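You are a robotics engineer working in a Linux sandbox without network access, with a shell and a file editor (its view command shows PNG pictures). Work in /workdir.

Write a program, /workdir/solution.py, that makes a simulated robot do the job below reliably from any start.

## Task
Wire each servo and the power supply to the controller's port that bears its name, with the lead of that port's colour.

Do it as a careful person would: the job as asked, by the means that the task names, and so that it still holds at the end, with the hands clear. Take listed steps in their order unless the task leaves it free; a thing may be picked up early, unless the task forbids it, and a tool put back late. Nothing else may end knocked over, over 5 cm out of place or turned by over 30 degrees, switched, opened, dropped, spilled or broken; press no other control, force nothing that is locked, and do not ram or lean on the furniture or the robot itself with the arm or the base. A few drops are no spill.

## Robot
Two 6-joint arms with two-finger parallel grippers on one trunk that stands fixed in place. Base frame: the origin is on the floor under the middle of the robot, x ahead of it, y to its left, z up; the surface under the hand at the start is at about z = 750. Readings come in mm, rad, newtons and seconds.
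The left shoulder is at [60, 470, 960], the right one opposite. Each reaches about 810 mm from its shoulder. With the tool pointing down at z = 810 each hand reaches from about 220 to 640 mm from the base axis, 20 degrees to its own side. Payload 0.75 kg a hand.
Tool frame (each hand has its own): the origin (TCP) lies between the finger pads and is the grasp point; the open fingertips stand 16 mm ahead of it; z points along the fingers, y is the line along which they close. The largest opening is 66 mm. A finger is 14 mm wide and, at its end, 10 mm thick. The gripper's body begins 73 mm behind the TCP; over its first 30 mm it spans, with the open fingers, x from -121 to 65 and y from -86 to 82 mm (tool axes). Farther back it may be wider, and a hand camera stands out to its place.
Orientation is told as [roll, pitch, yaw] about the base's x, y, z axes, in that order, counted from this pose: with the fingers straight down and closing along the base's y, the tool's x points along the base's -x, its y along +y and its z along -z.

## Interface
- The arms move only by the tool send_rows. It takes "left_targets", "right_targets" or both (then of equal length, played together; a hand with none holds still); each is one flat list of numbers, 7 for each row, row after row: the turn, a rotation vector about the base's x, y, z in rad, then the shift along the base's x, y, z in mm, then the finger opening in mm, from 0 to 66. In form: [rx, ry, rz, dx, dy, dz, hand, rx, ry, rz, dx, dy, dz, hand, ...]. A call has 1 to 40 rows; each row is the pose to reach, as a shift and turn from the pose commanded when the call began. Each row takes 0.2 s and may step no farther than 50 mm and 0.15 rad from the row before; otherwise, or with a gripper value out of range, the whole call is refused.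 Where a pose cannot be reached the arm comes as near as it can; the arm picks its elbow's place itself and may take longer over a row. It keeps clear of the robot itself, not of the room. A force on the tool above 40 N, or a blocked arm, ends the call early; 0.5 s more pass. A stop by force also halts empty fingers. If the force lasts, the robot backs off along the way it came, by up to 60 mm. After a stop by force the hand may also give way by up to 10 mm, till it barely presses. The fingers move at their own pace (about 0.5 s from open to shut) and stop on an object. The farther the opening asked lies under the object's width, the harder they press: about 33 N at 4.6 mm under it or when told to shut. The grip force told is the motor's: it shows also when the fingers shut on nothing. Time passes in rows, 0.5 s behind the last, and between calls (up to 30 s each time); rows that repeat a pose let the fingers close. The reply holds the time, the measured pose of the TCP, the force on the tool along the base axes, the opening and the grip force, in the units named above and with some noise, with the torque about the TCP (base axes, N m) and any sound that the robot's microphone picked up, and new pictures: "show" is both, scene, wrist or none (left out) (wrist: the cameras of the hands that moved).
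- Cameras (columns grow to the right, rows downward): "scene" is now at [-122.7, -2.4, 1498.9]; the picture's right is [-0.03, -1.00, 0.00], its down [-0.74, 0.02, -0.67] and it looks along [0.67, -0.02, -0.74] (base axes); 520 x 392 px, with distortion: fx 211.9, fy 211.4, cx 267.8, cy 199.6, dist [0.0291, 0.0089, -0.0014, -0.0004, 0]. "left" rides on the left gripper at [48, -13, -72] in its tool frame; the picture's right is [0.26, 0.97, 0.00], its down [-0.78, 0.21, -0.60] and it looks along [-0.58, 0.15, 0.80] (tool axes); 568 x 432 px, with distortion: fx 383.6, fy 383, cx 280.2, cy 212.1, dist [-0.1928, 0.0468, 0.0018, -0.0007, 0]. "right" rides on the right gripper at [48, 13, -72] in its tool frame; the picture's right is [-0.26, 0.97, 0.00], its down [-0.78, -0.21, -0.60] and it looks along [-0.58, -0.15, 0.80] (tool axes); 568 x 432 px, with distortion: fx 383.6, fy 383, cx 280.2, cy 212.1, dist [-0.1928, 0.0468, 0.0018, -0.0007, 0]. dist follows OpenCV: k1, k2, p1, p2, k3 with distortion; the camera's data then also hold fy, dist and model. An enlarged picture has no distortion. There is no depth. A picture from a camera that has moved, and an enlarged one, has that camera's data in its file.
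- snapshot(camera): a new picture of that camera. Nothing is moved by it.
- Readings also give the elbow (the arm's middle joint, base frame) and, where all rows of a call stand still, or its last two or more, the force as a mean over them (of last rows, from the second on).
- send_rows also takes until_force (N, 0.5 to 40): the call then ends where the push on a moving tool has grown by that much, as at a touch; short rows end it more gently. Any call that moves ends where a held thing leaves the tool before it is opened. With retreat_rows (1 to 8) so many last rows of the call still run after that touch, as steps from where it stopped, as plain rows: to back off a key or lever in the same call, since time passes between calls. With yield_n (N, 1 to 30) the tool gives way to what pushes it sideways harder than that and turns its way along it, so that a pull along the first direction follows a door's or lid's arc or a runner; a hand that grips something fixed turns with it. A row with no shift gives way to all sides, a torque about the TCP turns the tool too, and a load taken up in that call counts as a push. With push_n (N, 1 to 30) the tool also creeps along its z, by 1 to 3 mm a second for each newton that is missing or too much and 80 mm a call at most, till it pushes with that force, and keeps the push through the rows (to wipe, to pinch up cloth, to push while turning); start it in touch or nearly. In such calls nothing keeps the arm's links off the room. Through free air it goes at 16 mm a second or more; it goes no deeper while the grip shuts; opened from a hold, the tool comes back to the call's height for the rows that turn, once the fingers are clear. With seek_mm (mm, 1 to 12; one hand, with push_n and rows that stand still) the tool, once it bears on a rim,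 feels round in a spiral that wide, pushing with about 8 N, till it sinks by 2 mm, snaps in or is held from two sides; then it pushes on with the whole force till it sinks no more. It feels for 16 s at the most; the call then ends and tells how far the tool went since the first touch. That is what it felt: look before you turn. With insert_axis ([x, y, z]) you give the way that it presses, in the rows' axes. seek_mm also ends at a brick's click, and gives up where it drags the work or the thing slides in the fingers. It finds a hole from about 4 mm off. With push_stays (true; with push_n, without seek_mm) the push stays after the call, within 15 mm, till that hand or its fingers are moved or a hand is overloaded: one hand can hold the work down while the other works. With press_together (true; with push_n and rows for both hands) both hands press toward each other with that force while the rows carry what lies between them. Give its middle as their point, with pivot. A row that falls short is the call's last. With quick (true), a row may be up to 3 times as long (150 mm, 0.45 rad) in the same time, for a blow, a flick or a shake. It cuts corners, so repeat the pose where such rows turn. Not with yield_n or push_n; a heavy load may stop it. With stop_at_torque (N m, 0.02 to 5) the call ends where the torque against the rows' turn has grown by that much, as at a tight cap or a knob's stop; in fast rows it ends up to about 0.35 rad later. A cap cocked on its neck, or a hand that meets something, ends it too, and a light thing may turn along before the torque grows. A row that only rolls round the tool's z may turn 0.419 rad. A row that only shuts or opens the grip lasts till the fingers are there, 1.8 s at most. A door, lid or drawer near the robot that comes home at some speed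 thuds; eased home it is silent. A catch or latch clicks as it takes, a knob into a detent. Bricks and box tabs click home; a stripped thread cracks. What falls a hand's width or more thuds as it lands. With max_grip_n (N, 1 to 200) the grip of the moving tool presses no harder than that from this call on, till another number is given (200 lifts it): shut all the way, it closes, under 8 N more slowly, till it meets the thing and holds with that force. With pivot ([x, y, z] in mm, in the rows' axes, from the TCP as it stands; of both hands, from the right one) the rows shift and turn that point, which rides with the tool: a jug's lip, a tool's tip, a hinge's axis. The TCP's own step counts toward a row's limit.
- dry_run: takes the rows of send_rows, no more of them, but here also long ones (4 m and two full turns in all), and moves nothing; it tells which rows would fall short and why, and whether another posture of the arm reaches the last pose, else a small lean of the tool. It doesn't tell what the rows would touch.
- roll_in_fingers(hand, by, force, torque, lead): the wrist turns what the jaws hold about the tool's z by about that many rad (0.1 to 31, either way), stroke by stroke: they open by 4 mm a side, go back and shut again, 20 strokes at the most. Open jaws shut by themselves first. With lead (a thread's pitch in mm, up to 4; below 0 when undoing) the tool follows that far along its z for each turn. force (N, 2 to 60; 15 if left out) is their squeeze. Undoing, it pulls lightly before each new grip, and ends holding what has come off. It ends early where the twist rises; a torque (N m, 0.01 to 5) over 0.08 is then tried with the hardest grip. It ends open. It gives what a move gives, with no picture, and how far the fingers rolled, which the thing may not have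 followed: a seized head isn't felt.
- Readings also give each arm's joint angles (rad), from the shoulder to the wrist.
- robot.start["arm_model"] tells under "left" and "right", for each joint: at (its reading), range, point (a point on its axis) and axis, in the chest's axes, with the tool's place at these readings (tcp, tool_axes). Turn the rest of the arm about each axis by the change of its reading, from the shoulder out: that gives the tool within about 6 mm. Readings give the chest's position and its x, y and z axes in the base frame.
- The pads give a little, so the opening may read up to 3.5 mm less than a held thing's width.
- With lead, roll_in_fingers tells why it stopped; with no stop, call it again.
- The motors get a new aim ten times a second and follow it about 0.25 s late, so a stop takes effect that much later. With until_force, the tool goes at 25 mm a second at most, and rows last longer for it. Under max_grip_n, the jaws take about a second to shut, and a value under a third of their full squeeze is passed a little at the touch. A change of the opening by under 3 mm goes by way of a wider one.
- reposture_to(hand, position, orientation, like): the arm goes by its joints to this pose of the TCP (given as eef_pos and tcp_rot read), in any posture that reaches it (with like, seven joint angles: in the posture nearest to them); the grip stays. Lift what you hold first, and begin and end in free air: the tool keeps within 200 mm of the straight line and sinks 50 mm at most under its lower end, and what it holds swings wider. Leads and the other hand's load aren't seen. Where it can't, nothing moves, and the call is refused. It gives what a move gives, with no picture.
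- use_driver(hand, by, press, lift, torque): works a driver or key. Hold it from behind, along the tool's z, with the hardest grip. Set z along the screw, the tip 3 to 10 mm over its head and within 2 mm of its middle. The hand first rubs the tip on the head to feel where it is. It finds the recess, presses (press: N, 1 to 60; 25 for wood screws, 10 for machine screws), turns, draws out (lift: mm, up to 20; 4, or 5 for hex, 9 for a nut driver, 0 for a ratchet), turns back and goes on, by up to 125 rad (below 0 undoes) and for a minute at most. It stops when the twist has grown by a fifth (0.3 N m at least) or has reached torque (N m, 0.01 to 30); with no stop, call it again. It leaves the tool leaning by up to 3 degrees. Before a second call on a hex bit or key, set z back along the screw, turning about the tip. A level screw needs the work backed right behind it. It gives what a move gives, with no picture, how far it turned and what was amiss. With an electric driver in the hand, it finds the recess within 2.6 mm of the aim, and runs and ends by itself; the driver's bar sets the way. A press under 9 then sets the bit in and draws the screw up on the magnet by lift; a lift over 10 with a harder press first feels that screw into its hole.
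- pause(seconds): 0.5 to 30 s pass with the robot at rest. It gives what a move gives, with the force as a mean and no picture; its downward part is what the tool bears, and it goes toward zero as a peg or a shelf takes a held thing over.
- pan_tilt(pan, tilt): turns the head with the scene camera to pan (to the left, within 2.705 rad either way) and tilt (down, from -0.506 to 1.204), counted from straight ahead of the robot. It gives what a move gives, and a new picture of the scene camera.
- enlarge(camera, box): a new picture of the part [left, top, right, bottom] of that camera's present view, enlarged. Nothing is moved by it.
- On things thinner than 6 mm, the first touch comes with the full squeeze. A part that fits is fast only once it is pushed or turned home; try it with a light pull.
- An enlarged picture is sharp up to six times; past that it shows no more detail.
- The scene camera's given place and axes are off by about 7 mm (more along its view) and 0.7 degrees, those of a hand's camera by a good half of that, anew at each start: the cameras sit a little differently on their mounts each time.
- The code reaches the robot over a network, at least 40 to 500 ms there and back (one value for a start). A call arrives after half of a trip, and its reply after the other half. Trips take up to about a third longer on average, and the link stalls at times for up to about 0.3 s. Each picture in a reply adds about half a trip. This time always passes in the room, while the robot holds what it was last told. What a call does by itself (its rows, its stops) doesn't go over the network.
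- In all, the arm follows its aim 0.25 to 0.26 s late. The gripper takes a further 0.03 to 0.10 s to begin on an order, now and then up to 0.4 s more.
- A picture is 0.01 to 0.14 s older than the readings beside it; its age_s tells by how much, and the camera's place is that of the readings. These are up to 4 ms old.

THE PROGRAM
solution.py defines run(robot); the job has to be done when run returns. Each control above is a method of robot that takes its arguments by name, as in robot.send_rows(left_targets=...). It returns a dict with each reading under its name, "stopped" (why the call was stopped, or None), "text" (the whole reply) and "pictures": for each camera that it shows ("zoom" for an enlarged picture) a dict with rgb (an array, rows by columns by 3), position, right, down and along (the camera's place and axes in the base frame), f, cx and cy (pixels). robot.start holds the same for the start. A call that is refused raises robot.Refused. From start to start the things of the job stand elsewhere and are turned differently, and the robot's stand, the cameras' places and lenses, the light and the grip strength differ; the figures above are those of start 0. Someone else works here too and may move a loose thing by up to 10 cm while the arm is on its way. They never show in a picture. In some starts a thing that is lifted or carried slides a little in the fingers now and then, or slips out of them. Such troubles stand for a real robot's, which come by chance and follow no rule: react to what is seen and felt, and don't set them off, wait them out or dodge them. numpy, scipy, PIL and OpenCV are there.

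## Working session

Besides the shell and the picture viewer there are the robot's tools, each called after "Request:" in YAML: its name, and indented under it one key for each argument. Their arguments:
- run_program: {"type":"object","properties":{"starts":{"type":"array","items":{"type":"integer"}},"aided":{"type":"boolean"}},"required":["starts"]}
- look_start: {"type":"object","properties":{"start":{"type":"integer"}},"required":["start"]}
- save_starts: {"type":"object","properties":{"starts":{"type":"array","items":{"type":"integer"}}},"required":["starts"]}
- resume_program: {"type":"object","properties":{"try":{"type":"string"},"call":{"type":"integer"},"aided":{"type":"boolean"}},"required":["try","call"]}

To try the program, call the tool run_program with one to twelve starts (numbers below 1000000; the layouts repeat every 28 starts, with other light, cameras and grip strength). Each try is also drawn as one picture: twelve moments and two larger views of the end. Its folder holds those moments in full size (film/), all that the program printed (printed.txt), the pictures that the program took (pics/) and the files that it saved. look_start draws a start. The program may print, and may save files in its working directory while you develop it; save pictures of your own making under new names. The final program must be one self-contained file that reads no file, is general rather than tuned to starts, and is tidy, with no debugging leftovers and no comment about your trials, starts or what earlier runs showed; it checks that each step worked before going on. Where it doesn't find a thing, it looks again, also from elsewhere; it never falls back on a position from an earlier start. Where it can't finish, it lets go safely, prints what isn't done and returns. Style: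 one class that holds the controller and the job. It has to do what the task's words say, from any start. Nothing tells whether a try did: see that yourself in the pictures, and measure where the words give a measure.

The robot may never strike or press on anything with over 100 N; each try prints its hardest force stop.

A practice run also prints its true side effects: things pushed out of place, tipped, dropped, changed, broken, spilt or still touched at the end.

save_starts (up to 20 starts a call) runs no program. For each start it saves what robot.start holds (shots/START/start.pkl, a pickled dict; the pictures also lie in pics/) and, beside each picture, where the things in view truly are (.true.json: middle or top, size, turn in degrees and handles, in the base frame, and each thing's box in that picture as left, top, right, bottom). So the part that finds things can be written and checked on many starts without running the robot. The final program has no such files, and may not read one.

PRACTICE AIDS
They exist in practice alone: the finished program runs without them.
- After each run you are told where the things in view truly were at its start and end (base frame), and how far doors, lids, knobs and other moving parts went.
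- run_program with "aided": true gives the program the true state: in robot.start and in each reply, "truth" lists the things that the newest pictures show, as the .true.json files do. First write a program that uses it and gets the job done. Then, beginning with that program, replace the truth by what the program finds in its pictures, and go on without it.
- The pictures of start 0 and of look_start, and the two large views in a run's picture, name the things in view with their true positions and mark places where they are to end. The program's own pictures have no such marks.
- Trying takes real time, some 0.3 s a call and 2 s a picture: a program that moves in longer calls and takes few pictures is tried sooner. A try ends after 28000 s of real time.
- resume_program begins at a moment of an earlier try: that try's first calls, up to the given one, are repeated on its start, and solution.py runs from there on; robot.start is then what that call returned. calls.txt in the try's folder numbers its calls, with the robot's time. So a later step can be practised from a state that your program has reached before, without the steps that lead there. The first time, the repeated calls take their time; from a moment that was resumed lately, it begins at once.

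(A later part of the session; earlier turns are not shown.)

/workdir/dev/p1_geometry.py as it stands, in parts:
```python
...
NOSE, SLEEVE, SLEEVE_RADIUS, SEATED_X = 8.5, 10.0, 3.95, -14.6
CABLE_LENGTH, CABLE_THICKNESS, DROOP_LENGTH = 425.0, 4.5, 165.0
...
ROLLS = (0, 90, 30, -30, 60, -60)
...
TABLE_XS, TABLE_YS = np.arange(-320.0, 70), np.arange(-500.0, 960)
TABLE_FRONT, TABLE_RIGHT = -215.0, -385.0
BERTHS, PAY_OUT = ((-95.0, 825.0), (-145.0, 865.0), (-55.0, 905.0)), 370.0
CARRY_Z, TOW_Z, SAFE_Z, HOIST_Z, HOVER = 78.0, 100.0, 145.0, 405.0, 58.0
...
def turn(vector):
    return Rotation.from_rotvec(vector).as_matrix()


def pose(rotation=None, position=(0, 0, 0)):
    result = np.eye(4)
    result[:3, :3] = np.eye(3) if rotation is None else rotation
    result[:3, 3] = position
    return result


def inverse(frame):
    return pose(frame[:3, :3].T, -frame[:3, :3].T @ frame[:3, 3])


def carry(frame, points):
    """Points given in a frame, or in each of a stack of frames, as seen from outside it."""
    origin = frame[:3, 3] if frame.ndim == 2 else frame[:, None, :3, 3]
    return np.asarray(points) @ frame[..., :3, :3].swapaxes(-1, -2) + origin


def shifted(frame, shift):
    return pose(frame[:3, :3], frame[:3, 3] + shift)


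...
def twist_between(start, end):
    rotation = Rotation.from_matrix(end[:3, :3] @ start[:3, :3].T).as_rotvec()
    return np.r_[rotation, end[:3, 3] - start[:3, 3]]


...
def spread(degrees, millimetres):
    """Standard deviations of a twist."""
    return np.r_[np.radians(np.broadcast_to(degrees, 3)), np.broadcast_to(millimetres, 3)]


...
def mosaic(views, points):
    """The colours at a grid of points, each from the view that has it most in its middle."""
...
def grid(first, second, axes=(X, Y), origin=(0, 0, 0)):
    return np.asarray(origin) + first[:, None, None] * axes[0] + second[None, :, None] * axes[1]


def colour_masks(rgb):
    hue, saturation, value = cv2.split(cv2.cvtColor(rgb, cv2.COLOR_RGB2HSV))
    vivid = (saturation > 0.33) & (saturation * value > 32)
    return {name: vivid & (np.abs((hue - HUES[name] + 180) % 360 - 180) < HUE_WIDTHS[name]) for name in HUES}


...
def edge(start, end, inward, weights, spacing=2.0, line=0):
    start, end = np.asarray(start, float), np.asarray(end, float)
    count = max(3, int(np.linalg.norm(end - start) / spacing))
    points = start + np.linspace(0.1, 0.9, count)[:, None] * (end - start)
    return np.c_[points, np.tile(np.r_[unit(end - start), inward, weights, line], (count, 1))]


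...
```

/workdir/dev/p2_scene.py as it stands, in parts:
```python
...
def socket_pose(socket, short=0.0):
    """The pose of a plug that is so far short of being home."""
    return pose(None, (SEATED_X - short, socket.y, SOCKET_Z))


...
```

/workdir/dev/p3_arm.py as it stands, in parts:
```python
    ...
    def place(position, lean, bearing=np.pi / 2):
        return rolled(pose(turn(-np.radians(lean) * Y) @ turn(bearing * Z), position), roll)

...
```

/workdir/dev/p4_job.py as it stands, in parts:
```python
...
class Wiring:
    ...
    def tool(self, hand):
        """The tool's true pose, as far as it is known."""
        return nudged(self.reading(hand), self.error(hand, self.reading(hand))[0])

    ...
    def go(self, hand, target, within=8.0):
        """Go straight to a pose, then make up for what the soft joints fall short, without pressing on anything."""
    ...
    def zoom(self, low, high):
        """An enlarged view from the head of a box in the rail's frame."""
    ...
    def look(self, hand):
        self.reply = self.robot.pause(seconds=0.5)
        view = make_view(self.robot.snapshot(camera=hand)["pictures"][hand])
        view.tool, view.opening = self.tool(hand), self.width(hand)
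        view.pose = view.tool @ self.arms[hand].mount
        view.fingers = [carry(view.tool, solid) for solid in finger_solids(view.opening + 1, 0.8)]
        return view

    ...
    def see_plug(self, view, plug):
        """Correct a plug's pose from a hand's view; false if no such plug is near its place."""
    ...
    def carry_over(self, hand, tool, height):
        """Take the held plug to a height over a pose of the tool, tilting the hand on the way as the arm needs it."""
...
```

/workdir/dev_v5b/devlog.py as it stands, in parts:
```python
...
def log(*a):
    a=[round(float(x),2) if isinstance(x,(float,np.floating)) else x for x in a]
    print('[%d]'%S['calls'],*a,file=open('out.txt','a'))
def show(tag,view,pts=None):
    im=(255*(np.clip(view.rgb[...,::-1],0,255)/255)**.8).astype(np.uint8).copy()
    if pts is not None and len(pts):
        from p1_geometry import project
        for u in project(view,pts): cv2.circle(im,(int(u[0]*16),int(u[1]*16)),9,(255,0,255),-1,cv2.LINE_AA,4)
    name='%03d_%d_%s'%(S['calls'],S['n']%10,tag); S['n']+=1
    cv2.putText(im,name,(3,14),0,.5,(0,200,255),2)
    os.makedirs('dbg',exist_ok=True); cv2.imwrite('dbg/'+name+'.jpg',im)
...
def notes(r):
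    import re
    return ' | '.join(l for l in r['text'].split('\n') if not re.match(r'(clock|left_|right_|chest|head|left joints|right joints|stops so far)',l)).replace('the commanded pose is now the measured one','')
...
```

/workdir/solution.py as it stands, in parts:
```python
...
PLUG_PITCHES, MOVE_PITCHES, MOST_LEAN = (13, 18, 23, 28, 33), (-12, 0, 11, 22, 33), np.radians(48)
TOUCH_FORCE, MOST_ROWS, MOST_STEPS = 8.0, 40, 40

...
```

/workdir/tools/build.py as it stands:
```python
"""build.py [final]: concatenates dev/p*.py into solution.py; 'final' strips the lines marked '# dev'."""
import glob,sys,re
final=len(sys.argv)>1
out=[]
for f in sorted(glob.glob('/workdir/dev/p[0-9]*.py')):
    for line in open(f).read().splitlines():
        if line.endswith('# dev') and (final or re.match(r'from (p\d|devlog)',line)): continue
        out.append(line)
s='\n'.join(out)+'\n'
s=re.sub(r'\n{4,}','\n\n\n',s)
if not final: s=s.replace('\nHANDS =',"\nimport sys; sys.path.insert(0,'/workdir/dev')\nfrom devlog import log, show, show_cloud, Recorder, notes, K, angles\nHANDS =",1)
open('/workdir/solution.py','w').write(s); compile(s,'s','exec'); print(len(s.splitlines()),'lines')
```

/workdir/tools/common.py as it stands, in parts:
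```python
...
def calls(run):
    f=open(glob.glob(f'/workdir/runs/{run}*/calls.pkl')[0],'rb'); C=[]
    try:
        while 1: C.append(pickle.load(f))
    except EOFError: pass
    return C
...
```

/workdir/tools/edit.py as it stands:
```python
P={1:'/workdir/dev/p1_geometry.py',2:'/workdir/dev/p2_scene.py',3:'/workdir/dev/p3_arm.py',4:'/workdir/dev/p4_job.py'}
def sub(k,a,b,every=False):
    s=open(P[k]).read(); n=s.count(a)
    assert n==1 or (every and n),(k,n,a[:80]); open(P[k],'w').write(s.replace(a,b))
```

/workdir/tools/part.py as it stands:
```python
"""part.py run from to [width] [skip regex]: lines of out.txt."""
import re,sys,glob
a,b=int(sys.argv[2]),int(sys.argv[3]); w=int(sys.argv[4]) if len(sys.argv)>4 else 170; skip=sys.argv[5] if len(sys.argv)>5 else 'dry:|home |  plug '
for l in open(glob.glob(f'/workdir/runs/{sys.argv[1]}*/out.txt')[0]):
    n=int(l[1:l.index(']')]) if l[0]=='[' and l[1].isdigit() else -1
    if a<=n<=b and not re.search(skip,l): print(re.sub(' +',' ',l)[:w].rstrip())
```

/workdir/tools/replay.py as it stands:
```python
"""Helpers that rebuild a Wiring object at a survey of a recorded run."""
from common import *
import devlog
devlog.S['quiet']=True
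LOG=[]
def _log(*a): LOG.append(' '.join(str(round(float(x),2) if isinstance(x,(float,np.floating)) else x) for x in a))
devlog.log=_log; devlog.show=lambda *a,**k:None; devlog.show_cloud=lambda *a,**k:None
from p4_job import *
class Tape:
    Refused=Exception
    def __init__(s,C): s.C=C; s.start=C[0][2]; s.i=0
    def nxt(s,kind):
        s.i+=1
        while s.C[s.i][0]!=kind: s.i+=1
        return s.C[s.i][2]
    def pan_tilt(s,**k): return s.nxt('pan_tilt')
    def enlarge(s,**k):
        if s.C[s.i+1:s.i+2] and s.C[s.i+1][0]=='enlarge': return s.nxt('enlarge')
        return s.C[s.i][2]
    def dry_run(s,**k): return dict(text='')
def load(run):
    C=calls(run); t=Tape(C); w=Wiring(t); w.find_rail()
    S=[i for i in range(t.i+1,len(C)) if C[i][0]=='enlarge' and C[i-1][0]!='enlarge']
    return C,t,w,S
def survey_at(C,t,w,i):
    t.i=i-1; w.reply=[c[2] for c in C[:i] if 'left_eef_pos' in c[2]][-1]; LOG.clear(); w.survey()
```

```bash
cd /workdir/tools; python3 - <<'E'
from edit import sub
sub(4,"""        short = SEATED_X - (self.tool(hand) @ held.pose)[0, 3]
        log("  pulled; short", short, self.reply[hand + "_wrist_force"])  # dev
        if "pop" in sounds or (short > 1.5 and not snapped):
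""","""        miss = twist_between(self.tool(hand) @ held.pose, socket_pose(held.socket))[3:]
        log("  pulled; short", miss[0], self.reply[hand + "_wrist_force"])  # dev
        if "pop" in sounds or (np.linalg.norm(miss) > 2 and not snapped):
""")
E
python3 part.py 029_start7308 378 460 150 'go left|go right|option' | head -50
```

```text
[380] home yellow -21.0 [ 0.3 -0.2 0. ] 78 1.0
[380] home green 63.0 [ 0.1 -0. -0. ] 78 1.0
[380] home green -175.2 [-0. 0.3 -0. ] 78 1.0
[380] home yellow -280.4 [0.1 0.6 0. ] 78 1.0
[380] plug red [-78.6 450.3 6.5] [ 0.1 -0.3 -81. ] 2.95 0.94
[380] plug blue [-162.3 389.8 6.5] [ 0.1 -0.5 -91.2] 2.94 0.9
[380] plug blue [-141.7 858.7 6.2] [ 0.1 1.1 93.7] 2.88 1.0
[380] plug red [-51.4 915.3 5.9] [-0.2 1.4 87. ] 2.8 1.0
[380] crossings {('yellow', 'green'): 1}
[381] STEP connect left blue [-162.3 389.8 6.5] -> -63.0 (23, 0, -15, 0, False) 1.51 t 785.6
[385] see blue [-163. 386.5 5.9] [ -1.9 0.2 -90.9] 77 0.99
[387] DO connect left blue [-163. 386.5 5.9] -> -63.0 (23, 0, -15, 0, False) 1.54
[389] run_up left [-159.7 398.1 31.2] gain 1 miss [-0.2 0. -0.1 0.3 0.6 -0.1] F [-0.1, -0.2, 2.6]
[391] see blue [-162.6 387.4 6.5] [ -0.7 -0.6 -90.7] 77 0.99
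[393] closed 15.2 before [-1.7 -0.3 13.1] [ 5.5 21.4 16.3]
[396] held [-1.4 0. 11.4] [-0.1 21.6 1. ] 51 1.0 at [-164.9 397.9 30.6] w 15.2
[396] route [(-162, 388, 109), (-162, 330, 109), (-162, 271, 109)] [0. 0.1 0.1 1.5 0.2]
[401] held [-1.3 0. 11.5] [-0.2 22. -0. ] 49 0.94 at [-66.3 -62.6 74.5] w 15.1
[401] learn left 95 1.0 [ 0.1 0.1 0. 0.8 0.3 -0.5] sd [0.5 0.5 0.5 1.5 1.5 1.5] True
[404] run_up left [-42.1 -63.1 56.4] gain 1 miss [-0.1 0.1 0.1 -0.5 0.2 2.1] F [-3.8, 9.4, 1.1]
[406] held [-1.3 0. 11.2] [-0.1 22. -0.1] 49 0.94 at [-35.9 -63.1 44.3] w 15.1
[406] learn left 55 1.0 [-0.1 -0. 0. -0.4 0.2 0.3] sd [0.5 0.5 0.5 1.5 1.5 1.5] True
[407] run_up left [-35. -63. 56.1] gain 1 miss [-0.2 0. 0. 0.3 -0.4 -1.2] F [-5.1, 9.4, 1.5]
[409] held [-1.2 0. 11.2] [-0.1 22. -0. ] 52 1.0 at [-30. -62.6 47.4] w 15.1
[409] learn left 31 1.0 [ 0. 0. -0. -0.7 0. 0.4] sd [0.5 0.5 0.5 1.5 1.5 1.5] True
[410] run_up left [-30.9 -62.6 56.6] gain 1 miss [-0.2 -0.1 -0. 0.2 -0.2 0.3] F [-5.5, 10.4, 1.4]
[411] NOTE: the left tool went since the first touch: [-0.5, -8.2, -7.1] [-18.4, 15.8, 1.4]
[411] pushed [-23. -72.8 38. ] [-18.4 15.7 1.4]
[412] relaxed [-23. -73.7 38.5] [-16.2 13.8 2. ]
[415] held [-1.2 0. 11.2] [ 0.1 21.9 0.2] 44 0.85 at [-23.1 -74.2 35.6] w 15.1
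[415] pulled; short 8.51 [-2.8, -10.5, 0.3]
[418] held [-1.2 0. 11. ] [-0.1 22.5 0. ] 52 1.0 at [-23.5 -54.3 28.5] w 15.1
[422] run_up left [-41.9 -63. 55.9] gain 1 miss [ 0.1 -0.1 -0.1 -0.2 -0.4 -0.2] F [-4.6, 10.6, 0.6]
[424] held [-1.2 0. 11.1] [-0. 22. -0.] 49 0.94 at [-36.2 -62.6 46.2] w 15.1
[424] learn left 49 1.0 [-0. -0. 0. -0.2 -0.1 -0.1] sd [0.5 0.5 0.5 1.5 1.5 1.5] True
[425] run_up left [-34.9 -63. 56.1] gain 1 miss [ 0. -0. 0.1 0.5 -0.3 0.1] F [-5.4, 10.1, 1.1]
[427] held [-1.3 0. 11.2] [-0.1 22. -0.3] 49 0.96 at [-30. -62.7 46. ] w 15.1
[427] learn left 31 1.0 [ 0. 0. 0. -0.7 0. 0.2] sd [0.5 0.5 0.5 1.5 1.5 1.5] True
[430] run_up left [-31. -62.6 56.6] gain 0.7 miss [-0.1 -0. 0. 0. -0. -0.3] F [-6.4, 10.7, 0.7]
[431] NOTE: the left tool went since the first touch: [-0.5, -5.7, -4.6] [-18.4, 14.3, 0.0]
[431] pushed [-23.5 -70.4 41.5] [-18.4 14.2 0. ]
[432] relaxed [-23.4 -70.8 41.8] [-17.9 13.4 -0.1]
[435] held [-1.2 0. 11.1] [ 0. 21.9 0.1] 43 0.83 at [-23.5 -71.1 39.1] w 15.1
[435] pulled; short 8.89 [-2.9, -11.4, 0.0]
[438] held [-1.2 0. 11. ] [-0.1 22.3 -0.2] 45 0.87 at [-23.5 -52.5 33.5] w 15.1
[442] run_up left [-41.9 -63. 56. ] gain 1 miss [ 0. 0.2 0. -0.1 -0. -0.5] F [-4.7, 10.3, 1.2]
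[444] held [-1.1 0. 11.2] [ 0. 21.8 -0.1] 49 0.94 at [-36.3 -63. 46.6] w 15.1
[444] learn left 46 1.0 [-0. -0.1 0. -0.1 -0.1 0.1] sd [0.5 0.5 0.5 1.5 1.5 1.5] True
[445] run_up left [-34.8 -63. 56.1] gain 1 miss [-0.1 0.1 -0.1 0.1 -0.3 0.3] F [-4.9, 10.5, 1.2]
[447] held [-1.3 0. 11.4] [-0.2 21.8 -0.5] 49 0.96 at [-29.3 -62.7 45.8] w 15.1
```

```bash
cd /workdir/tools; python3 part.py 029_start7308 447 462 150 'option'; python3 - <<'E'
from replay import *
C=calls('029_start7308')
for i in list(range(407,420))+[430,431,432,433,436,450,451,452]:
    k,kw,r=C[i]
    if k=='send_rows': print(i,np.array(kw['left_targets'][-7:-1])*K,{a:b for a,b in kw.items() if a not in('left_targets','insert_axis')},r['left_eef_pos'],r['left_joint angles'],r['left_wrist_force'],round(r['clock']),devlog.notes(r)[:100])
print(C[0][2]['arm_model']['left']['range'])
E
grep -m1 rail ../runs/029_start7308/out.txt | cut -c1-80
```

```text
[447] held [-1.3 0. 11.4] [-0.2 21.8 -0.5] 49 0.96 at [-29.3 -62.7 45.8] w 15.1
[447] learn left 31 1.0 [ 0. 0. 0. -0.8 0. 0.2] sd [0.5 0.5 0.5 1.5 1.5 1.5] True
[448] run_up left [-31.1 -62.7 56.8] gain 1 miss [-0.3 -0.1 0.2 0.7 0.1 0.5] F [-5.4, 11.1, 0.9]
[449] NOTE: the left tool went since the first touch: [7.9, 1.0, 0.2] | heard: snap | stopped in row 2 (left hand): it sank and bears again, or is hel
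[449] pushed [-14.4 -63.9 46.6] [ 4.2 -10.8 4.1]
[452] held [-1.2 0. 11.1] [-0.1 21.5 0.5] 41 0.79 at [-14.8 -63.6 46.9] w 15.1
[452] held [-1.2 0. 11. ] [-0.2 21.4 0.6] 42 0.81 at [-14.8 -63.6 46.9] w 15.1
[452] pulled; short 0.22 [6.9, -12.5, 1.4]
[453] pushed again [-14.3 -64.3 47. ] [-13.8 18.7 3.7]
407 [-0.3 -0.1  0.1  6.4  0.   1.9] {} [389.3, -53.1, 808.9] [1.11, 1.031, 0.0, 0.768, -0.346, 1.182, 1.25] [-5.1, 9.4, 1.5] 854 
410 [-0.1 -0.1 -0.1  4.5  0.  -0.8] {} [393.6, -52.9, 807.7] [1.103, 1.044, 0.0, 0.747, -0.344, 1.185, 1.239] [-5.5, 10.4, 1.4] 861 
411 [0. 0. 0. 0. 0. 0.] {'push_n': 15, 'seek_mm': 4} [396.7, -63.6, 799.6] [1.1, 1.161, 0.0, 0.534, -0.302, 1.293, 1.147] [-18.4, 15.8, 1.4] 866 the left tool went since the first touch: [-0.5, -8.2, -7.1]
412 [0. 0. 0. 0. 0. 0.] {'yield_n': 2} [396.7, -64.5, 800.1] [1.1, 1.162, 0.0, 0.527, -0.3, 1.297, 1.143] [-16.2, 13.8, 2.0] 868 
413 [ 0.  0.  0. -3.  0.  0.] {} [396.7, -65.1, 797.4] [1.1, 1.164, 0.0, 0.532, -0.302, 1.285, 1.143] [-3.1, -11.8, 1.4] 869 
416 [  0.    0.    0.  -26.    0.1   0. ] {} [396.2, -45.3, 789.4] [1.094, 1.077, 0.0, 0.738, -0.339, 1.196, 1.213] [5.8, -13.8, -3.7] 873 
419 [ -2.3  -1.5   0.6 -25.5  -8.3  17.7] {} [381.3, -48.5, 808.1] [1.122, 0.99, 0.0, 0.853, -0.367, 1.143, 1.3] [5.5, -11.0, -2.7] 877 
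430 [-0.1 -0.  -0.2 -0.2 -0.4  0.6] {} [393.8, -53.0, 808.4] [1.103, 1.042, 0.0, 0.749, -0.342, 1.185, 1.241] [-6.4, 10.7, 0.7] 904 
431 [0. 0. 0. 0. 0. 0.] {'push_n': 15, 'seek_mm': 4} [396.4, -61.0, 803.3] [1.093, 1.112, 0.0, 0.618, -0.291, 1.244, 1.145] [-18.4, 14.3, 0.0] 910 the left tool went since the first touch: [-0.5, -5.7, -4.6]
432 [0. 0. 0. 0. 0. 0.] {'yield_n': 2} [396.5, -61.4, 803.6] [1.093, 1.112, 0.0, 0.614, -0.291, 1.244, 1.143] [-17.9, 13.5, -0.1] 911 
433 [ 0.  0.  0. -3.  0.  0.] {} [396.6, -61.7, 801.0] [1.093, 1.11, 0.0, 0.628, -0.293, 1.23, 1.145] [-3.2, -12.1, 1.3] 912 
436 [  0.    0.    0.  -26.    0.1   0. ] {} [396.4, -43.3, 794.7] [1.087, 1.04, 0.0, 0.791, -0.326, 1.162, 1.208] [4.8, -14.5, -4.1] 916 
450 [ 0.  0.  0. -3.  0.  0.] {} [405.0, -54.6, 808.2] [1.084, 1.143, 0.0, 0.538, -0.312, 1.318, 1.15] [7.7, -13.1, 3.1] 951 
[[-3.05433, 3.05433], [-1.81514, 1.22173], [0.0, 0.0], [0.03491, 3.10669], [-3.05433, 3.05433], [-1.8326, 2.19911], [-3.05433, 3.05433]]
[7] rail [422.5   6.  750. ] [ 1.1  0.  -0.5] 556 0.95 [('blue', 165.2, False), 
```

```bash
cd /workdir/tools; python3 - <<'E'
from edit import sub
sub(4,"""    def see_plug(self, view, plug):""","""    def see_plug(self, view, plug, rolls):""")
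sub(4,"""guess, spread(7, 4), ROLLS, view.fingers)""","""guess, spread(7, 4), rolls, view.fingers)""")
sub(4,"""        if self.see_plug(self.look(hand), plug):""","""        if self.see_plug(self.look(hand), plug, (0,)):""")
sub(4,"""            if not self.see_plug(view, step.plug) and step.action != self.drag_cable:""","""            if not self.see_plug(view, step.plug, ROLLS) and step.action != self.drag_cable:""")
sub(4,'''        """Take the held plug to a height over a pose of the tool, tilting the hand on the way as the arm needs it."""''','''        """Take the held plug to a height over a pose of the tool. On the way the hand tilts as the arm needs it,
        about the point where a hoisted lead's cable hangs down."""''')
sub(4,"""        for rank, tilt in enumerate(np.radians((0, 11, 22, -11, 33))):
            stations = [place @ inverse(held.pose) @ pose(turn(tilt * Y)) for place in places]
""","""        pivot = pose(None, carry(held.pose, -OVERHANG * held.hoist * X))
        for rank, tilt in enumerate(np.radians((0, 11, 22, -11, 33))):
            stations = [place @ inverse(held.pose) @ pivot @ pose(turn(tilt * Y)) @ inverse(pivot) for place in places]
""")
sub(1,"""CABLE_LENGTH, CABLE_THICKNESS, DROOP_LENGTH = 425.0, 4.5, 165.0""","""CABLE_LENGTH, CABLE_THICKNESS, DROOP_LENGTH, OVERHANG = 425.0, 4.5, 165.0, 70.0""")
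sub(1,"""BERTHS, PAY_OUT = ((-95.0, 825.0), (-145.0, 865.0), (-55.0, 905.0)), 370.0""","""BERTHS, PAY_OUT = ((-95.0, 825.0), (-135.0, 865.0), (-55.0, 905.0)), 370.0""")
E
cat > t38.py <<'E'
"""Coloured pixels just beyond the table's front edge in recorded surveys."""
from replay import *
import sys
for d in sorted(sum((glob.glob(f'/workdir/runs/{a}*/calls.pkl') for a in sys.argv[1:]),[])):
    run=d.split('/')[-2]
    C,t,w,S=load(run); out=[]
    for i in S:
        t.i=i-1; views=[w.zoom((-250,y-170,0),(15,y+170,55)) for y in range(-250,900,270)]
        m=colour_masks(mosaic(views,grid(np.arange(-232.,-217),np.arange(100.,900))))
        out.append(','.join(f'{k[0]}{v.sum()}' for k,v in m.items() if v.sum()) or '.')
    print(run,*out)
E
python3 t38.py 029 028 2>&1 | cut -c1-200
```

```text
028_start7282 . . . . . . . . . . . . .
028_start7283 . . . . . . . . . . . . . . . .
028_start7284 . . . . . . . . . . . . . .
028_start7286 . . . . . . . . . . . . .
028_start7287 . . . . . . . . . . . . .
028_start7291 . . . . . . . . . . . . . . . .
028_start7293 . . . . . . . . . . . . . . .
028_start7296 . . . . . . . . . . . .
028_start7298 . . . . . . . . . . . . . .
028_start7300 . . . . . . . . . . . . .
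028_start7304 . . . . . . . . . . . . . . .
028_start7306 . . . . . . . . . . . . . .
029_start7308 . . . . . . . . . . . . .
029_start7309 . . . . . . . . . . . . . . .
029_start7313 . . . . . . . . . . . . . . .
029_start7316 . . . . . . . . . . . . .
029_start7317 . . . . . . . . . . . . . .
029_start7318 . . . . . . . . . . . . . . .
029_start7320 . . . . . . . . . . . .
029_start7322 . . . . . . . . . . . . .
029_start7323 . . . . . . . . . . . . . r160 . .
029_start7325 . . . . . . . . . . . . . .
029_start7327 . . . . . . . . . . . . . .
029_start7329 . . . . . y263 . . . . . . . . . . . . . .
```

```bash
cd /workdir/runs; python3 - <<'E'
import cv2,glob,numpy as np
a=sorted(glob.glob('029_start7329/dbg/*survey*'),key=lambda f:int(f.split('/')[-1].split('_')[0])); b=sorted(glob.glob('029_start7323/dbg/*survey*'),key=lambda f:int(f.split('/')[-1].split('_')[0]))
print(len(a),len(b),a[3:6],b[-5:])
ims=[cv2.imread(f) for f in a[2:4]+b[-4:-2]]
cv2.imwrite('../view/m.png',cv2.resize(np.vstack(ims),None,fx=.8,fy=.8,interpolation=cv2.INTER_AREA))
E
```

```text
20 16 ['029_start7329/dbg/174_4_survey.jpg', '029_start7329/dbg/207_9_survey.jpg', '029_start7329/dbg/246_3_survey.jpg'] ['029_start7323/dbg/501_3_survey.jpg', '029_start7323/dbg/548_9_survey.jpg', '029_start7323/dbg/585_9_survey.jpg', '029_start7323/dbg/629_3_survey.jpg', '029_start7323/dbg/674_0_survey.jpg']
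```

View /workdir/view/m.png

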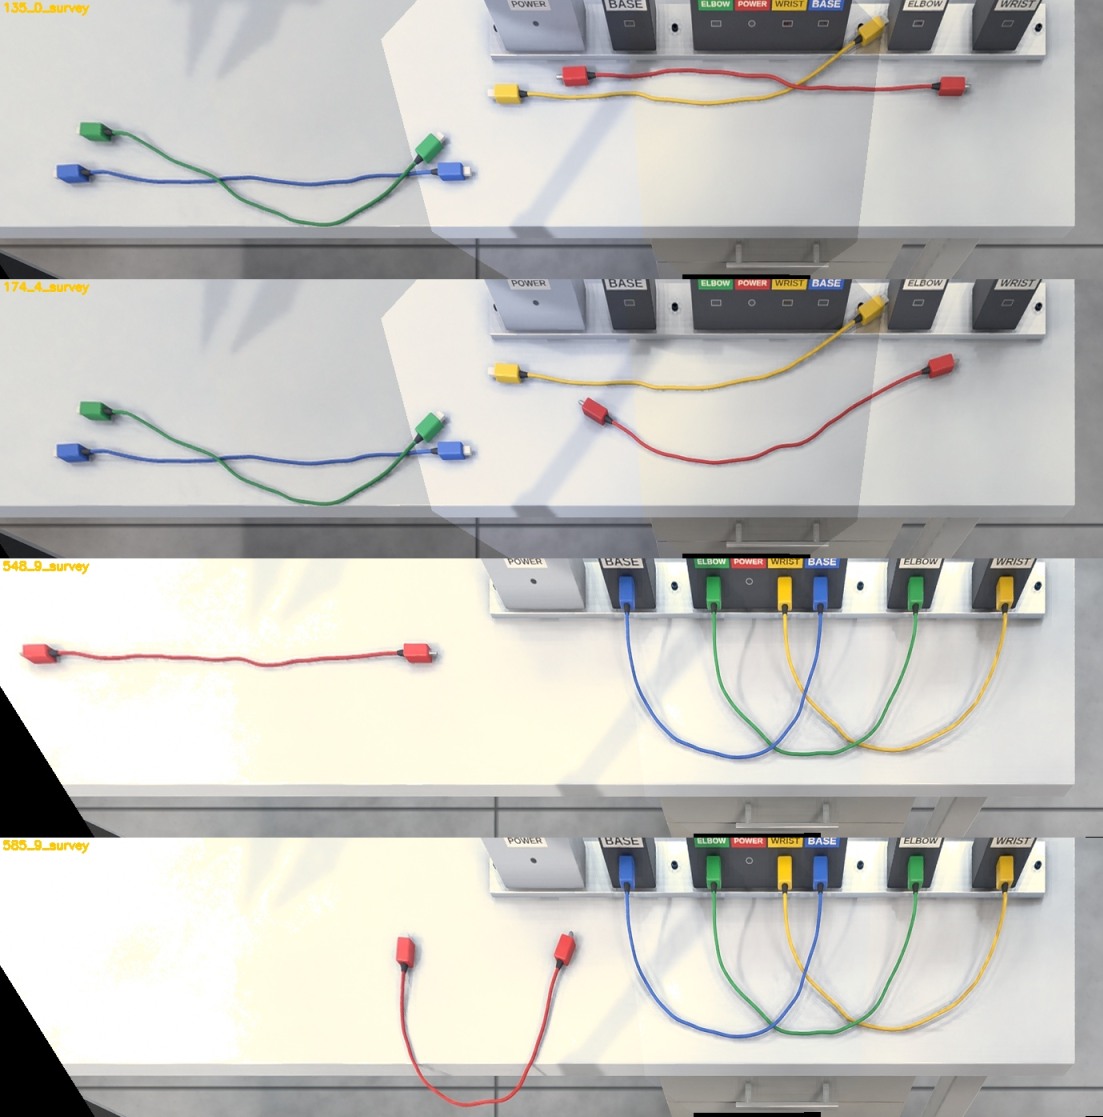

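```bash
cd /workdir/tools; python3 - <<'E'
from edit import sub
sub(4,"""    def raise_leads(self, second=None):""","""    def hangs_over(self, colour):
        \"\"\"Whether a lead is seen beyond the left part of the table's front edge.\"\"\"
        views = [self.zoom((-250, y - 170, 0), (15, y + 170, 55)) for y in (290, 560)]
        beyond = grid(TABLE_FRONT - np.arange(2.0, 17), np.arange(120.0, 730))
        show("edge", Record(rgb=mosaic(views, grid(TABLE_XS[:40:-1], TABLE_YS[:80:-1], origin=3 * Z))))  # dev
        log("  over the edge", colour_masks(mosaic(views, beyond))[colour].sum())  # dev
        return colour_masks(mosaic(views, beyond))[colour].sum() > 25

    def raise_leads(self, second=None):""")
sub(4,"""        self.carry_over(hand, tool, 24 if held.hoist else CARRY_Z)
        self.go(hand, shifted(tool, 15 * Z), 4)
""","""        self.carry_over(hand, tool, 24 if held.hoist else CARRY_Z)
        for _ in range(2):
            if held.hoist and self.hangs_over(held.colour):
                log("TROUBLE hangs over")  # dev
                tool = shifted(tool, max(0, BERTHS[0][0] + 20 - tool[0, 3]) * X)
                self.carry_over(hand, tool, 24)
        self.go(hand, shifted(tool, 15 * Z), 4)
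""")
sub(3,"""    catches on other cables, then down. The hand leans back where it is high, to reach there.\"\"\"""","""    catches on other cables, then down. The hand leans back where it is high, to reach there. A lead that has
    been laid out already is first gathered up.\"\"\"""")
sub(3,"""    along = [place((goal[0], top""","""    if y > goal[1] - 100:
        y = goal[1] - PAY_OUT - 40
        up.append(place((-80, y - 120, HOIST_Z + 70), 38))
    along = [place((goal[0], top""")
E
grep -n "for _ in range(2):" -A6 ../dev/p4_job.py | tail -8
```

```text
--
468:        for _ in range(2):
469-            if held.hoist and self.hangs_over(held.colour):
470-                log("TROUBLE hangs over")  # dev
471-                tool = shifted(tool, max(0, BERTHS[0][0] + 20 - tool[0, 3]) * X)
472-                self.carry_over(hand, tool, 24)
473-        self.go(hand, shifted(tool, 15 * Z), 4)
474-        self.go(hand, tool, 2.0)
```

```bash
cd /workdir/tools; python3 - <<'E'
from edit import sub
sub(4,"""            if held.hoist and self.hangs_over(held.colour):
                log("TROUBLE hangs over")  # dev
                tool = shifted(tool, max(0, BERTHS[0][0] + 20 - tool[0, 3]) * X)
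                self.carry_over(hand, tool, 24)
""","""            if not (held.hoist and self.hangs_over(held.colour)):
                break
            log("TROUBLE hangs over")  # dev
            tool = shifted(tool, 12 * X)
            self.carry_over(hand, tool, 24)
""")
E
cd /workdir; python3 tools/build.py; python3 - <<'E'
s=open('/workdir/solution.py').read()
a="        self.carry_over(hand, tool, 24 if held.hoist else CARRY_Z)\n"
assert a in s
s=s.replace(a,"        self.carry_over(hand, shifted(tool, held.hoist * ((-190, -205, -175, -190)[len(self.tried) - 1] - tool[0, 3]) * X), 24 if held.hoist else CARRY_Z)\n").replace("MOST_STEPS = 8.0, 40, 40","MOST_STEPS = 8.0, 40, 3")
open('/workdir/solution.py','w').write(s)
E
grep -h -m1 "] rail" runs/029*/out.txt runs/028*/out.txt | cut -c1-32 | paste - - - - ; ls -d runs/029* runs/028* | cut -c15- | awk '{printf "%s(%d) ", $1,$1%28}'
```

```text
1674 lines
[7] rail [422.5   6.  750. ] [ 1	[7] rail [518.5  61.5 750. ] [-7	[7] rail [475.  -34.5 750. ] [-4	[7] rail [523. -33. 750.] [ 11.8
[7] rail [514. 108. 750.] [ 3.7 	[7] rail [520.   31.5 750. ] [-3	[7] rail [ 532.  -100.5  750. ] 	[7] rail [439.  124.5 750. ] [-2
[7] rail [535.   13.5 750. ] [ 0	[7] rail [488.5 -31.5 750. ] [-5	[7] rail [472.   22.5 750. ] [-3	[7] rail [517.  -52.5 750. ] [-2
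[7] rail [431.5  57.  750. ] [ 6	[7] rail [532.  -34.5 750. ] [-1	[7] rail [418.  -28.5 750. ] [ 8	[7] rail [484.   70.5 750. ] [-2
[7] rail [529.  121.5 750. ] [ 1	[7] rail [461.5 115.5 750. ] [ 0	[7] rail [472.   9. 750.] [-4.1 	[7] rail [425.5 102.  750. ] [-1
[7] rail [419.5  63.  750. ] [ 4	[7] rail [481.  127.5 750. ] [-5	[7] rail [542.5  15.  750. ] [-5	[7] rail [529.  121.5 750. ] [-8
7282(2) 7283(3) 7284(4) 7286(6) 7287(7) 7291(11) 7293(13) 7296(16) 7298(18) 7300(20) 7304(24) 7306(26) 7308(0) 7309(1) 7313(5) 7316(8) 7317(9) 7318(10) 7320(12) 7322(14) 7323(15) 7325(17) 7327(19) 7329(21) 
```

Request:
run_program:
  starts: [7341,7345,7344,7351]

```text
start 7341: the program ran to its end; ended at 312 s after 177 calls; force stops 0; side effects: none; picture: runs/030_start7341/film.png
truly, at the start (base frame, mm): green lead middle [416.0, -125.0, 753.0]; green plug middle [396.0, 108.0, 756.0], turned 5.0 degrees; green plug middle [436.0, -359.0, 756.0], turned -175.0 degrees; red lead middle [443.0, 18.0, 753.0]; red plug middle [441.0, 253.0, 756.0], turned 0.0 degrees; red plug middle [444.0, -217.0, 756.0], turned -180.0 degrees; yellow lead middle [343.0, 31.0, 753.0]; yellow plug middle [326.0, 265.0, 756.0], turned 4.0 degrees; yellow plug middle [360.0, -203.0, 756.0], turned -176.0 degrees; blue lead middle [299.0, -140.0, 753.0]; blue plug middle [301.0, 94.0, 756.0], turned -1.0 degrees; blue plug middle [296.0, -375.0, 756.0], turned 179.0 degrees; flat brush middle [670.0, 65.0, 754.0], turned -2.0 degrees; liner brush middle [665.0, 0.0, 753.0], turned 3.0 degrees
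truly, at the end (base frame, mm): green lead middle [312.0, 550.0, 754.0]; green plug middle [412.0, 759.0, 757.0], turned -24.0 degrees; green plug middle [267.0, 325.0, 756.0], turned 178.0 degrees; red lead middle [356.0, 638.0, 754.0]; red plug middle [422.0, 862.0, 757.0], turned -9.0 degrees; red plug middle [312.0, 410.0, 756.0], turned 175.0 degrees; yellow lead middle [343.0, 31.0, 753.0]; yellow plug middle [326.0, 265.0, 756.0], turned 4.0 degrees; yellow plug middle [360.0, -203.0, 756.0], turned -176.0 degrees; blue lead middle [311.0, 587.0, 753.0]; blue plug middle [345.0, 817.0, 758.0], turned 2.0 degrees; blue plug middle [281.0, 355.0, 756.0], turned 178.0 degrees
truly, parts that move: top drawer cabinet drawer slides from 0 (shut) to 455 (open) mm: 0 at the start, 0 to 0 on the way, 0 at the end; black turntable turns from 0 (shut) to 360 (open) degrees: -0 at the start, -0 to -0 on the way, -0 at the end
Not done: the blue lead at its port, the yellow lead at its port, the red lead at its port, the green lead at its port, the yellow lead at its device, the blue lead at its device, the red lead at its device, the green lead at its device
steps 3 failed 0 short: [None, None, None, None, None, None, None, None]

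start 7345: the program ran to its end; ended at 299 s after 180 calls; force stops 0; side effects: rig blue lead a on the floor; rig blue lead b on the floor; picture: runs/030_start7345/film.png
truly, at the start (base frame, mm): green lead middle [460.0, 75.0, 753.0]; green plug middle [423.0, 307.0, 756.0], turned 9.0 degrees; green plug middle [492.0, -156.0, 756.0], turned -180.0 degrees; red lead middle [482.0, 168.0, 753.0]; red plug middle [492.0, 403.0, 756.0], turned -3.0 degrees; red plug middle [466.0, -66.0, 757.0], turned 169.0 degrees; yellow lead middle [406.0, 254.0, 753.0]; yellow plug middle [408.0, 488.0, 756.0], turned -1.0 degrees; yellow plug middle [408.0, 19.0, 756.0], turned -180.0 degrees; blue lead middle [381.0, 26.0, 753.0]; blue plug middle [359.0, 259.0, 756.0], turned 5.0 degrees; blue plug middle [403.0, -208.0, 756.0], turned -175.0 degrees
truly, at the end (base frame, mm): green lead middle [382.0, 698.0, 754.0]; green plug middle [427.0, 926.0, 757.0], turned -2.0 degrees; green plug middle [361.0, 467.0, 756.0], turned -179.0 degrees; red lead middle [404.0, 733.0, 753.0]; red plug middle [467.0, 954.0, 756.0], turned -1.0 degrees; red plug middle [331.0, 512.0, 756.0], turned 168.0 degrees; yellow lead middle [404.0, 258.0, 753.0]; yellow plug middle [408.0, 493.0, 756.0], turned -3.0 degrees; yellow plug middle [407.0, 24.0, 756.0], turned 180.0 degrees
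truly, parts that move: top drawer cabinet drawer slides from 0 (shut) to 455 (open) mm: 0 at the start, 0 to 0 on the way, 0 at the end; black turntable turns from 0 (shut) to 360 (open) degrees: -0 at the start, -0 to -0 on the way, -0 at the end
Not done: the blue lead at its port, the yellow lead at its port, the red lead at its port, the green lead at its port, the blue lead at its device, the yellow lead at its device, the red lead at its device, the green lead at its device
steps 3 failed 0 short: [None, None, None, None, None, None, None, None]

start 7344: the program ran to its end; ended at 383 s after 173 calls; force stops 0; side effects: none; picture: runs/030_start7344/film.png
truly, at the start (base frame, mm): green lead middle [449.0, -91.0, 753.0]; green plug middle [450.0, 144.0, 756.0], turned 1.0 degrees; green plug middle [455.0, -324.0, 756.0], turned -171.0 degrees; red lead middle [470.0, -5.0, 753.0]; red plug middle [477.0, 230.0, 756.0], turned -2.0 degrees; red plug middle [466.0, -240.0, 756.0], turned 180.0 degrees; yellow lead middle [371.0, 67.0, 754.0]; yellow plug middle [371.0, 301.0, 756.0], turned 0.0 degrees; yellow plug middle [385.0, -167.0, 756.0], turned -177.0 degrees; blue lead middle [388.0, -7.0, 757.0]; blue plug middle [502.0, 189.0, 762.0], turned -51.0 degrees; blue plug middle [355.0, -233.0, 756.0], turned -173.0 degrees; small canvas panel middle [733.0, -288.0, 755.0], turned -92.0 degrees; small canvas panel middle [735.0, -285.0, 752.0], turned -88.0 degrees; fat round brush middle [720.0, -65.0, 754.0], turned -1.0 degrees
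truly, at the end (base frame, mm): green lead middle [446.0, -90.0, 753.0]; green plug middle [450.0, 144.0, 756.0], turned 1.0 degrees; green plug middle [455.0, -324.0, 756.0], turned -172.0 degrees; red lead middle [396.0, 649.0, 755.0]; red plug middle [458.0, 873.0, 757.0], turned -7.0 degrees; red plug middle [360.0, 419.0, 756.0], turned 176.0 degrees; yellow lead middle [381.0, 587.0, 753.0]; yellow plug middle [461.0, 806.0, 756.0], turned -24.0 degrees; yellow plug middle [341.0, 358.0, 756.0], turned 172.0 degrees; blue lead middle [410.0, 609.0, 754.0]; blue plug middle [397.0, 841.0, 757.0], turned 11.0 degrees; blue plug middle [447.0, 379.0, 756.0], turned -169.0 degrees
truly, parts that move: top drawer cabinet drawer slides from 0 (shut) to 455 (open) mm: 0 at the start, 0 to 0 on the way, 0 at the end; black turntable turns from 0 (shut) to 360 (open) degrees: -0 at the start, -0 to -0 on the way, -0 at the end
Not done: the blue lead at its port, the yellow lead at its port, the red lead at its port, the green lead at its port, the blue lead at its device, the red lead at its device, the green lead at its device, the yellow lead at its device
steps 3 failed 0 short: [None, None, None, None, None, None, None, None]

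start 7351: the program ran to its end; ended at 331 s after 168 calls; force stops 0; side effects: none; picture: runs/030_start7351/film.png
truly, at the start (base frame, mm): green lead middle [438.0, -57.0, 754.0]; green plug middle [423.0, 175.0, 756.0], turned 6.0 degrees; green plug middle [473.0, -286.0, 756.0], turned -164.0 degrees; red lead middle [445.0, 61.0, 754.0]; red plug middle [444.0, 295.0, 756.0], turned 5.0 degrees; red plug middle [420.0, -172.0, 757.0], turned 168.0 degrees; yellow lead middle [391.0, 124.0, 753.0]; yellow plug middle [391.0, 359.0, 756.0], turned 0.0 degrees; yellow plug middle [391.0, -110.0, 756.0], turned 180.0 degrees; blue lead middle [363.0, -61.0, 753.0]; blue plug middle [377.0, 173.0, 756.0], turned -4.0 degrees; blue plug middle [348.0, -295.0, 756.0], turned 176.0 degrees
truly, at the end (base frame, mm): green lead middle [391.0, 593.0, 755.0]; green plug middle [431.0, 823.0, 758.0], turned -2.0 degrees; green plug middle [350.0, 363.0, 766.0], turned 173.0 degrees; red lead middle [368.0, 158.0, 754.0]; red plug middle [356.0, 392.0, 756.0], turned -4.0 degrees; red plug middle [398.0, -75.0, 756.0], turned -172.0 degrees; yellow lead middle [372.0, 140.0, 753.0]; yellow plug middle [392.0, 368.0, 756.0], turned 5.0 degrees; yellow plug middle [376.0, -83.0, 756.0], turned -155.0 degrees; blue lead middle [354.0, 638.0, 753.0]; blue plug middle [392.0, 868.0, 757.0], turned -1.0 degrees; blue plug middle [334.0, 406.0, 756.0], turned -180.0 degrees
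truly, parts that move: top drawer cabinet drawer slides from 0 (shut) to 455 (open) mm: 0 at the start, 0 to 0 on the way, 0 at the end; black turntable turns from 0 (shut) to 360 (open) degrees: -0 at the start, -0 to -0 on the way, -0 at the end
Not done: the blue lead at its port, the yellow lead at its port, the red lead at its port, the green lead at its port, the blue lead at its device, the yellow lead at its device, the red lead at its device, the green lead at its device
steps 3 failed 0 short: [None, None, None, None, None, None, None, None]
```

```bash
cd /workdir/runs; grep -hE "edge|TROUBLE|NOTE|lay down|route" 030*/out.txt | cut -c1-130; python3 - <<'E'
import cv2,glob,numpy as np
a=sorted(glob.glob('030_start7345/dbg/*edge*')+glob.glob('030_start7345/dbg/*survey*'),key=lambda f:int(f.split('/')[-1].split('_')[0]))
ims=[cv2.resize(cv2.imread(f),None,fx=.55,fy=.55,interpolation=cv2.INTER_AREA) for f in a]
if len(ims)%2: ims.append(ims[0]*0)
cv2.imwrite('../view/m.png',np.vstack([np.hstack(ims[i:i+2]) for i in range(0,len(ims),2)]))
E
```

```text
[78]   lay down at [-135.   860.     8.5] [ 0.  0. 90.] tool [-135.1  858.    19.5] 3.98
[78]   route [(-145, 111, 117), (-172, 6, 383), (-172, 46, 383)] [0.9 0.7 0.3 1.4 0.2]
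[83]   over the edge 0
[120]   lay down at [-95.  815.    8.5] [ 0.  0. 90.] tool [-94.9 817.8  18.9] 3.96
[120]   route [(-76, 137, 127), (-194, 32, 391), (-194, 72, 391)] [0.4 0.1 0.1 0.7 0.2]
[125]   over the edge 0
[158]   lay down at [-55.  905.    8.5] [ 0.8  0.  90. ] tool [-55.  903.9  24.7] 5.73
[158]   route [(-82, 271, 161), (-185, 166, 417), (-185, 206, 417)] [0.  0.1 0.1 0.3 0.2]
[163]   over the edge 0
[72]   lay down at [-95.  830.    8.5] [ 0.  0. 90.] tool [-95.  826.4  18.8] 2.64
[72]   route [(-151, 312, 155), (-196, 207, 413), (-196, 247, 413)] [0.  0.1 0.1 0.7 0.2]
[77]   over the edge 0
[113]   lay down at [-135.   875.     8.5] [ 0.  0. 90.] tool [-134.9  862.6   19.4] 5.27
[113]   route [(-81, 199, 133), (-198, 94, 395), (-198, 134, 395)] [0.7 0.3 0.2 1.7 0.3]
[118]   over the edge 244
[118] TROUBLE hangs over
[118]   route [(-151, 845, 155), (-86, 332, 483), (-129, 332, 413)] [0.  0.1 0.1 0.4 0.2]
[123]   over the edge 0
[156]   lay down at [-55.  905.    8.5] [ 1.  0. 90.] tool [-55.  903.7  19.2] 6.46
[156]   route [(-79, 241, 142), (-173, 136, 402), (-173, 176, 402)] [0.3 0.1 0.1 1.1 0.2]
[161]   over the edge 0
[74]   lay down at [-135.   860.     8.5] [ 0.  0. 90.] tool [-135.   855.6   19. ] 3.98
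[74]   route [(-151, 120, 155), (-196, 15, 413), (-196, 55, 413)] [0.  0.1 0.1 0.9 0.2]
[79]   over the edge 0
[84]    NOTE: heard: thud, thud [6.4, 8.6, -4.5]
[119]   lay down at [-55.  845.    8.5] [ 9.4  0.  90. ] tool [-54.8 842.3  23.8] 7.85
[119]   route [(-82, 266, 160), (-214, 161, 417), (-214, 201, 417)] [0.  0.1 0.1 0.2 0.2]
[124]   over the edge 0
[160]   lay down at [-95.  815.    8.5] [ 0.  0. 90.] tool [-95.  810.2  20.4] 3.89
[160]   route [(-104, 167, 156), (-182, 62, 414), (-182, 102, 414)] [0.  0.1 0.1 0.5 0.2]
[165]   over the edge 0
[71]   lay down at [-135.   860.     8.5] [ 0.  0. 90.] tool [-134.9  855.4   20.2] 3.95
[71]   route [(-145, 131, 131), (-181, 26, 394), (-181, 66, 394)] [0.5 0.3 0.1 1.3 0.2]
[76]   over the edge 0
[110]   lay down at [-165.   290.     8.5] [ 0.1  0.  90. ] tool [-165.   289.4   21. ] 2.79
[110]   route [(-88, 279, 90), (-127, 281, 90), (-164, 283, 90)] [0.  0.1 0.1 0.2 0.2]
[146]   lay down at [-95.  815.    8.5] [ 0.  0. 90.] tool [-94.9 810.4  18.1] 3.86
[146]   route [(-99, 137, 129), (-165, 32, 392), (-165, 72, 392)] [0.5 0.3 0.1 1.2 0.2]
[151]   over the edge 0
```

View /workdir/view/m.png

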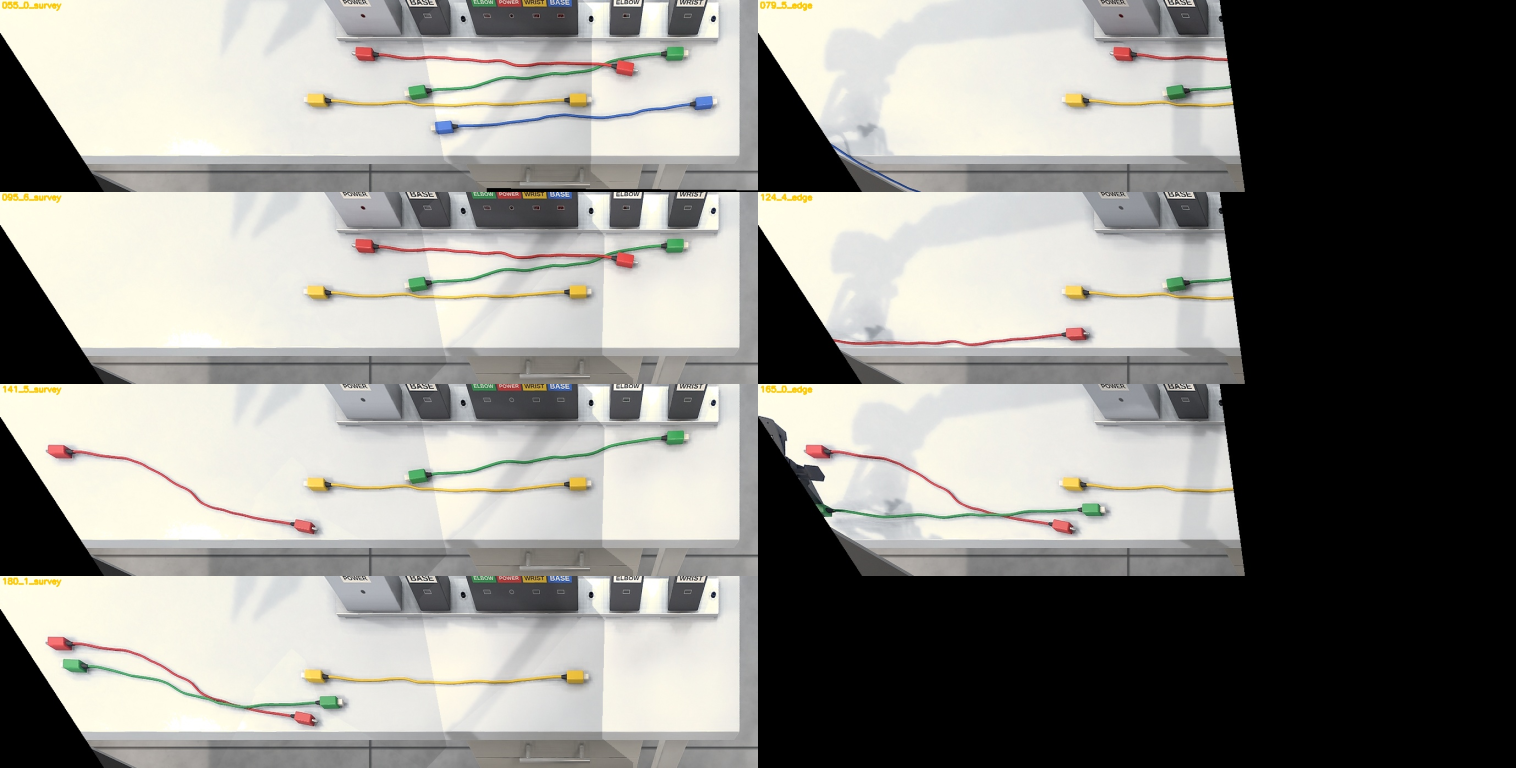

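```bash
cd /workdir/tools; python3 - <<'E'
from edit import sub
sub(4,"""for y in (290, 560)]
        beyond = grid(TABLE_FRONT - np.arange(2.0, 17), np.arange(120.0, 730))""","""for y in (290, 560, 830)]
        beyond = grid(TABLE_FRONT - np.arange(2.0, 70), TABLE_YS[TABLE_YS > 120])""")
E
sed -i 's/grid(np.arange(-232.,-217),np.arange(100.,900))/grid(np.arange(-285.,-217),np.arange(120.,960))/' t38.py; python3 t38.py 029 028 021 2>&1 | grep -E " [rygb][0-9]" | cut -c1-200
cd /workdir; python3 tools/build.py; python3 - <<'E'
s=open('/workdir/solution.py').read()
a="        self.carry_over(hand, tool, 24 if held.hoist else CARRY_Z)\n"
assert a in s
s=s.replace(a,"        self.carry_over(hand, shifted(tool, (self.rail[1, 3] > 50) * held.hoist * ((-190, -215, -225, -190)[len(self.tried) - 1] - tool[0, 3]) * X), 24 if held.hoist else CARRY_Z)\n").replace("MOST_STEPS = 8.0, 40, 40","MOST_STEPS = 8.0, 40, 3")
open('/workdir/solution.py','w').write(s)
E
```

```text
021_start7021 . . . . y105 . . . . . . . . . . . .
029_start7323 . . . . . . . . . . . . . r915 . .
029_start7329 . . . . . y155 . . . . . . . . . . . . . .
1674 lines
```

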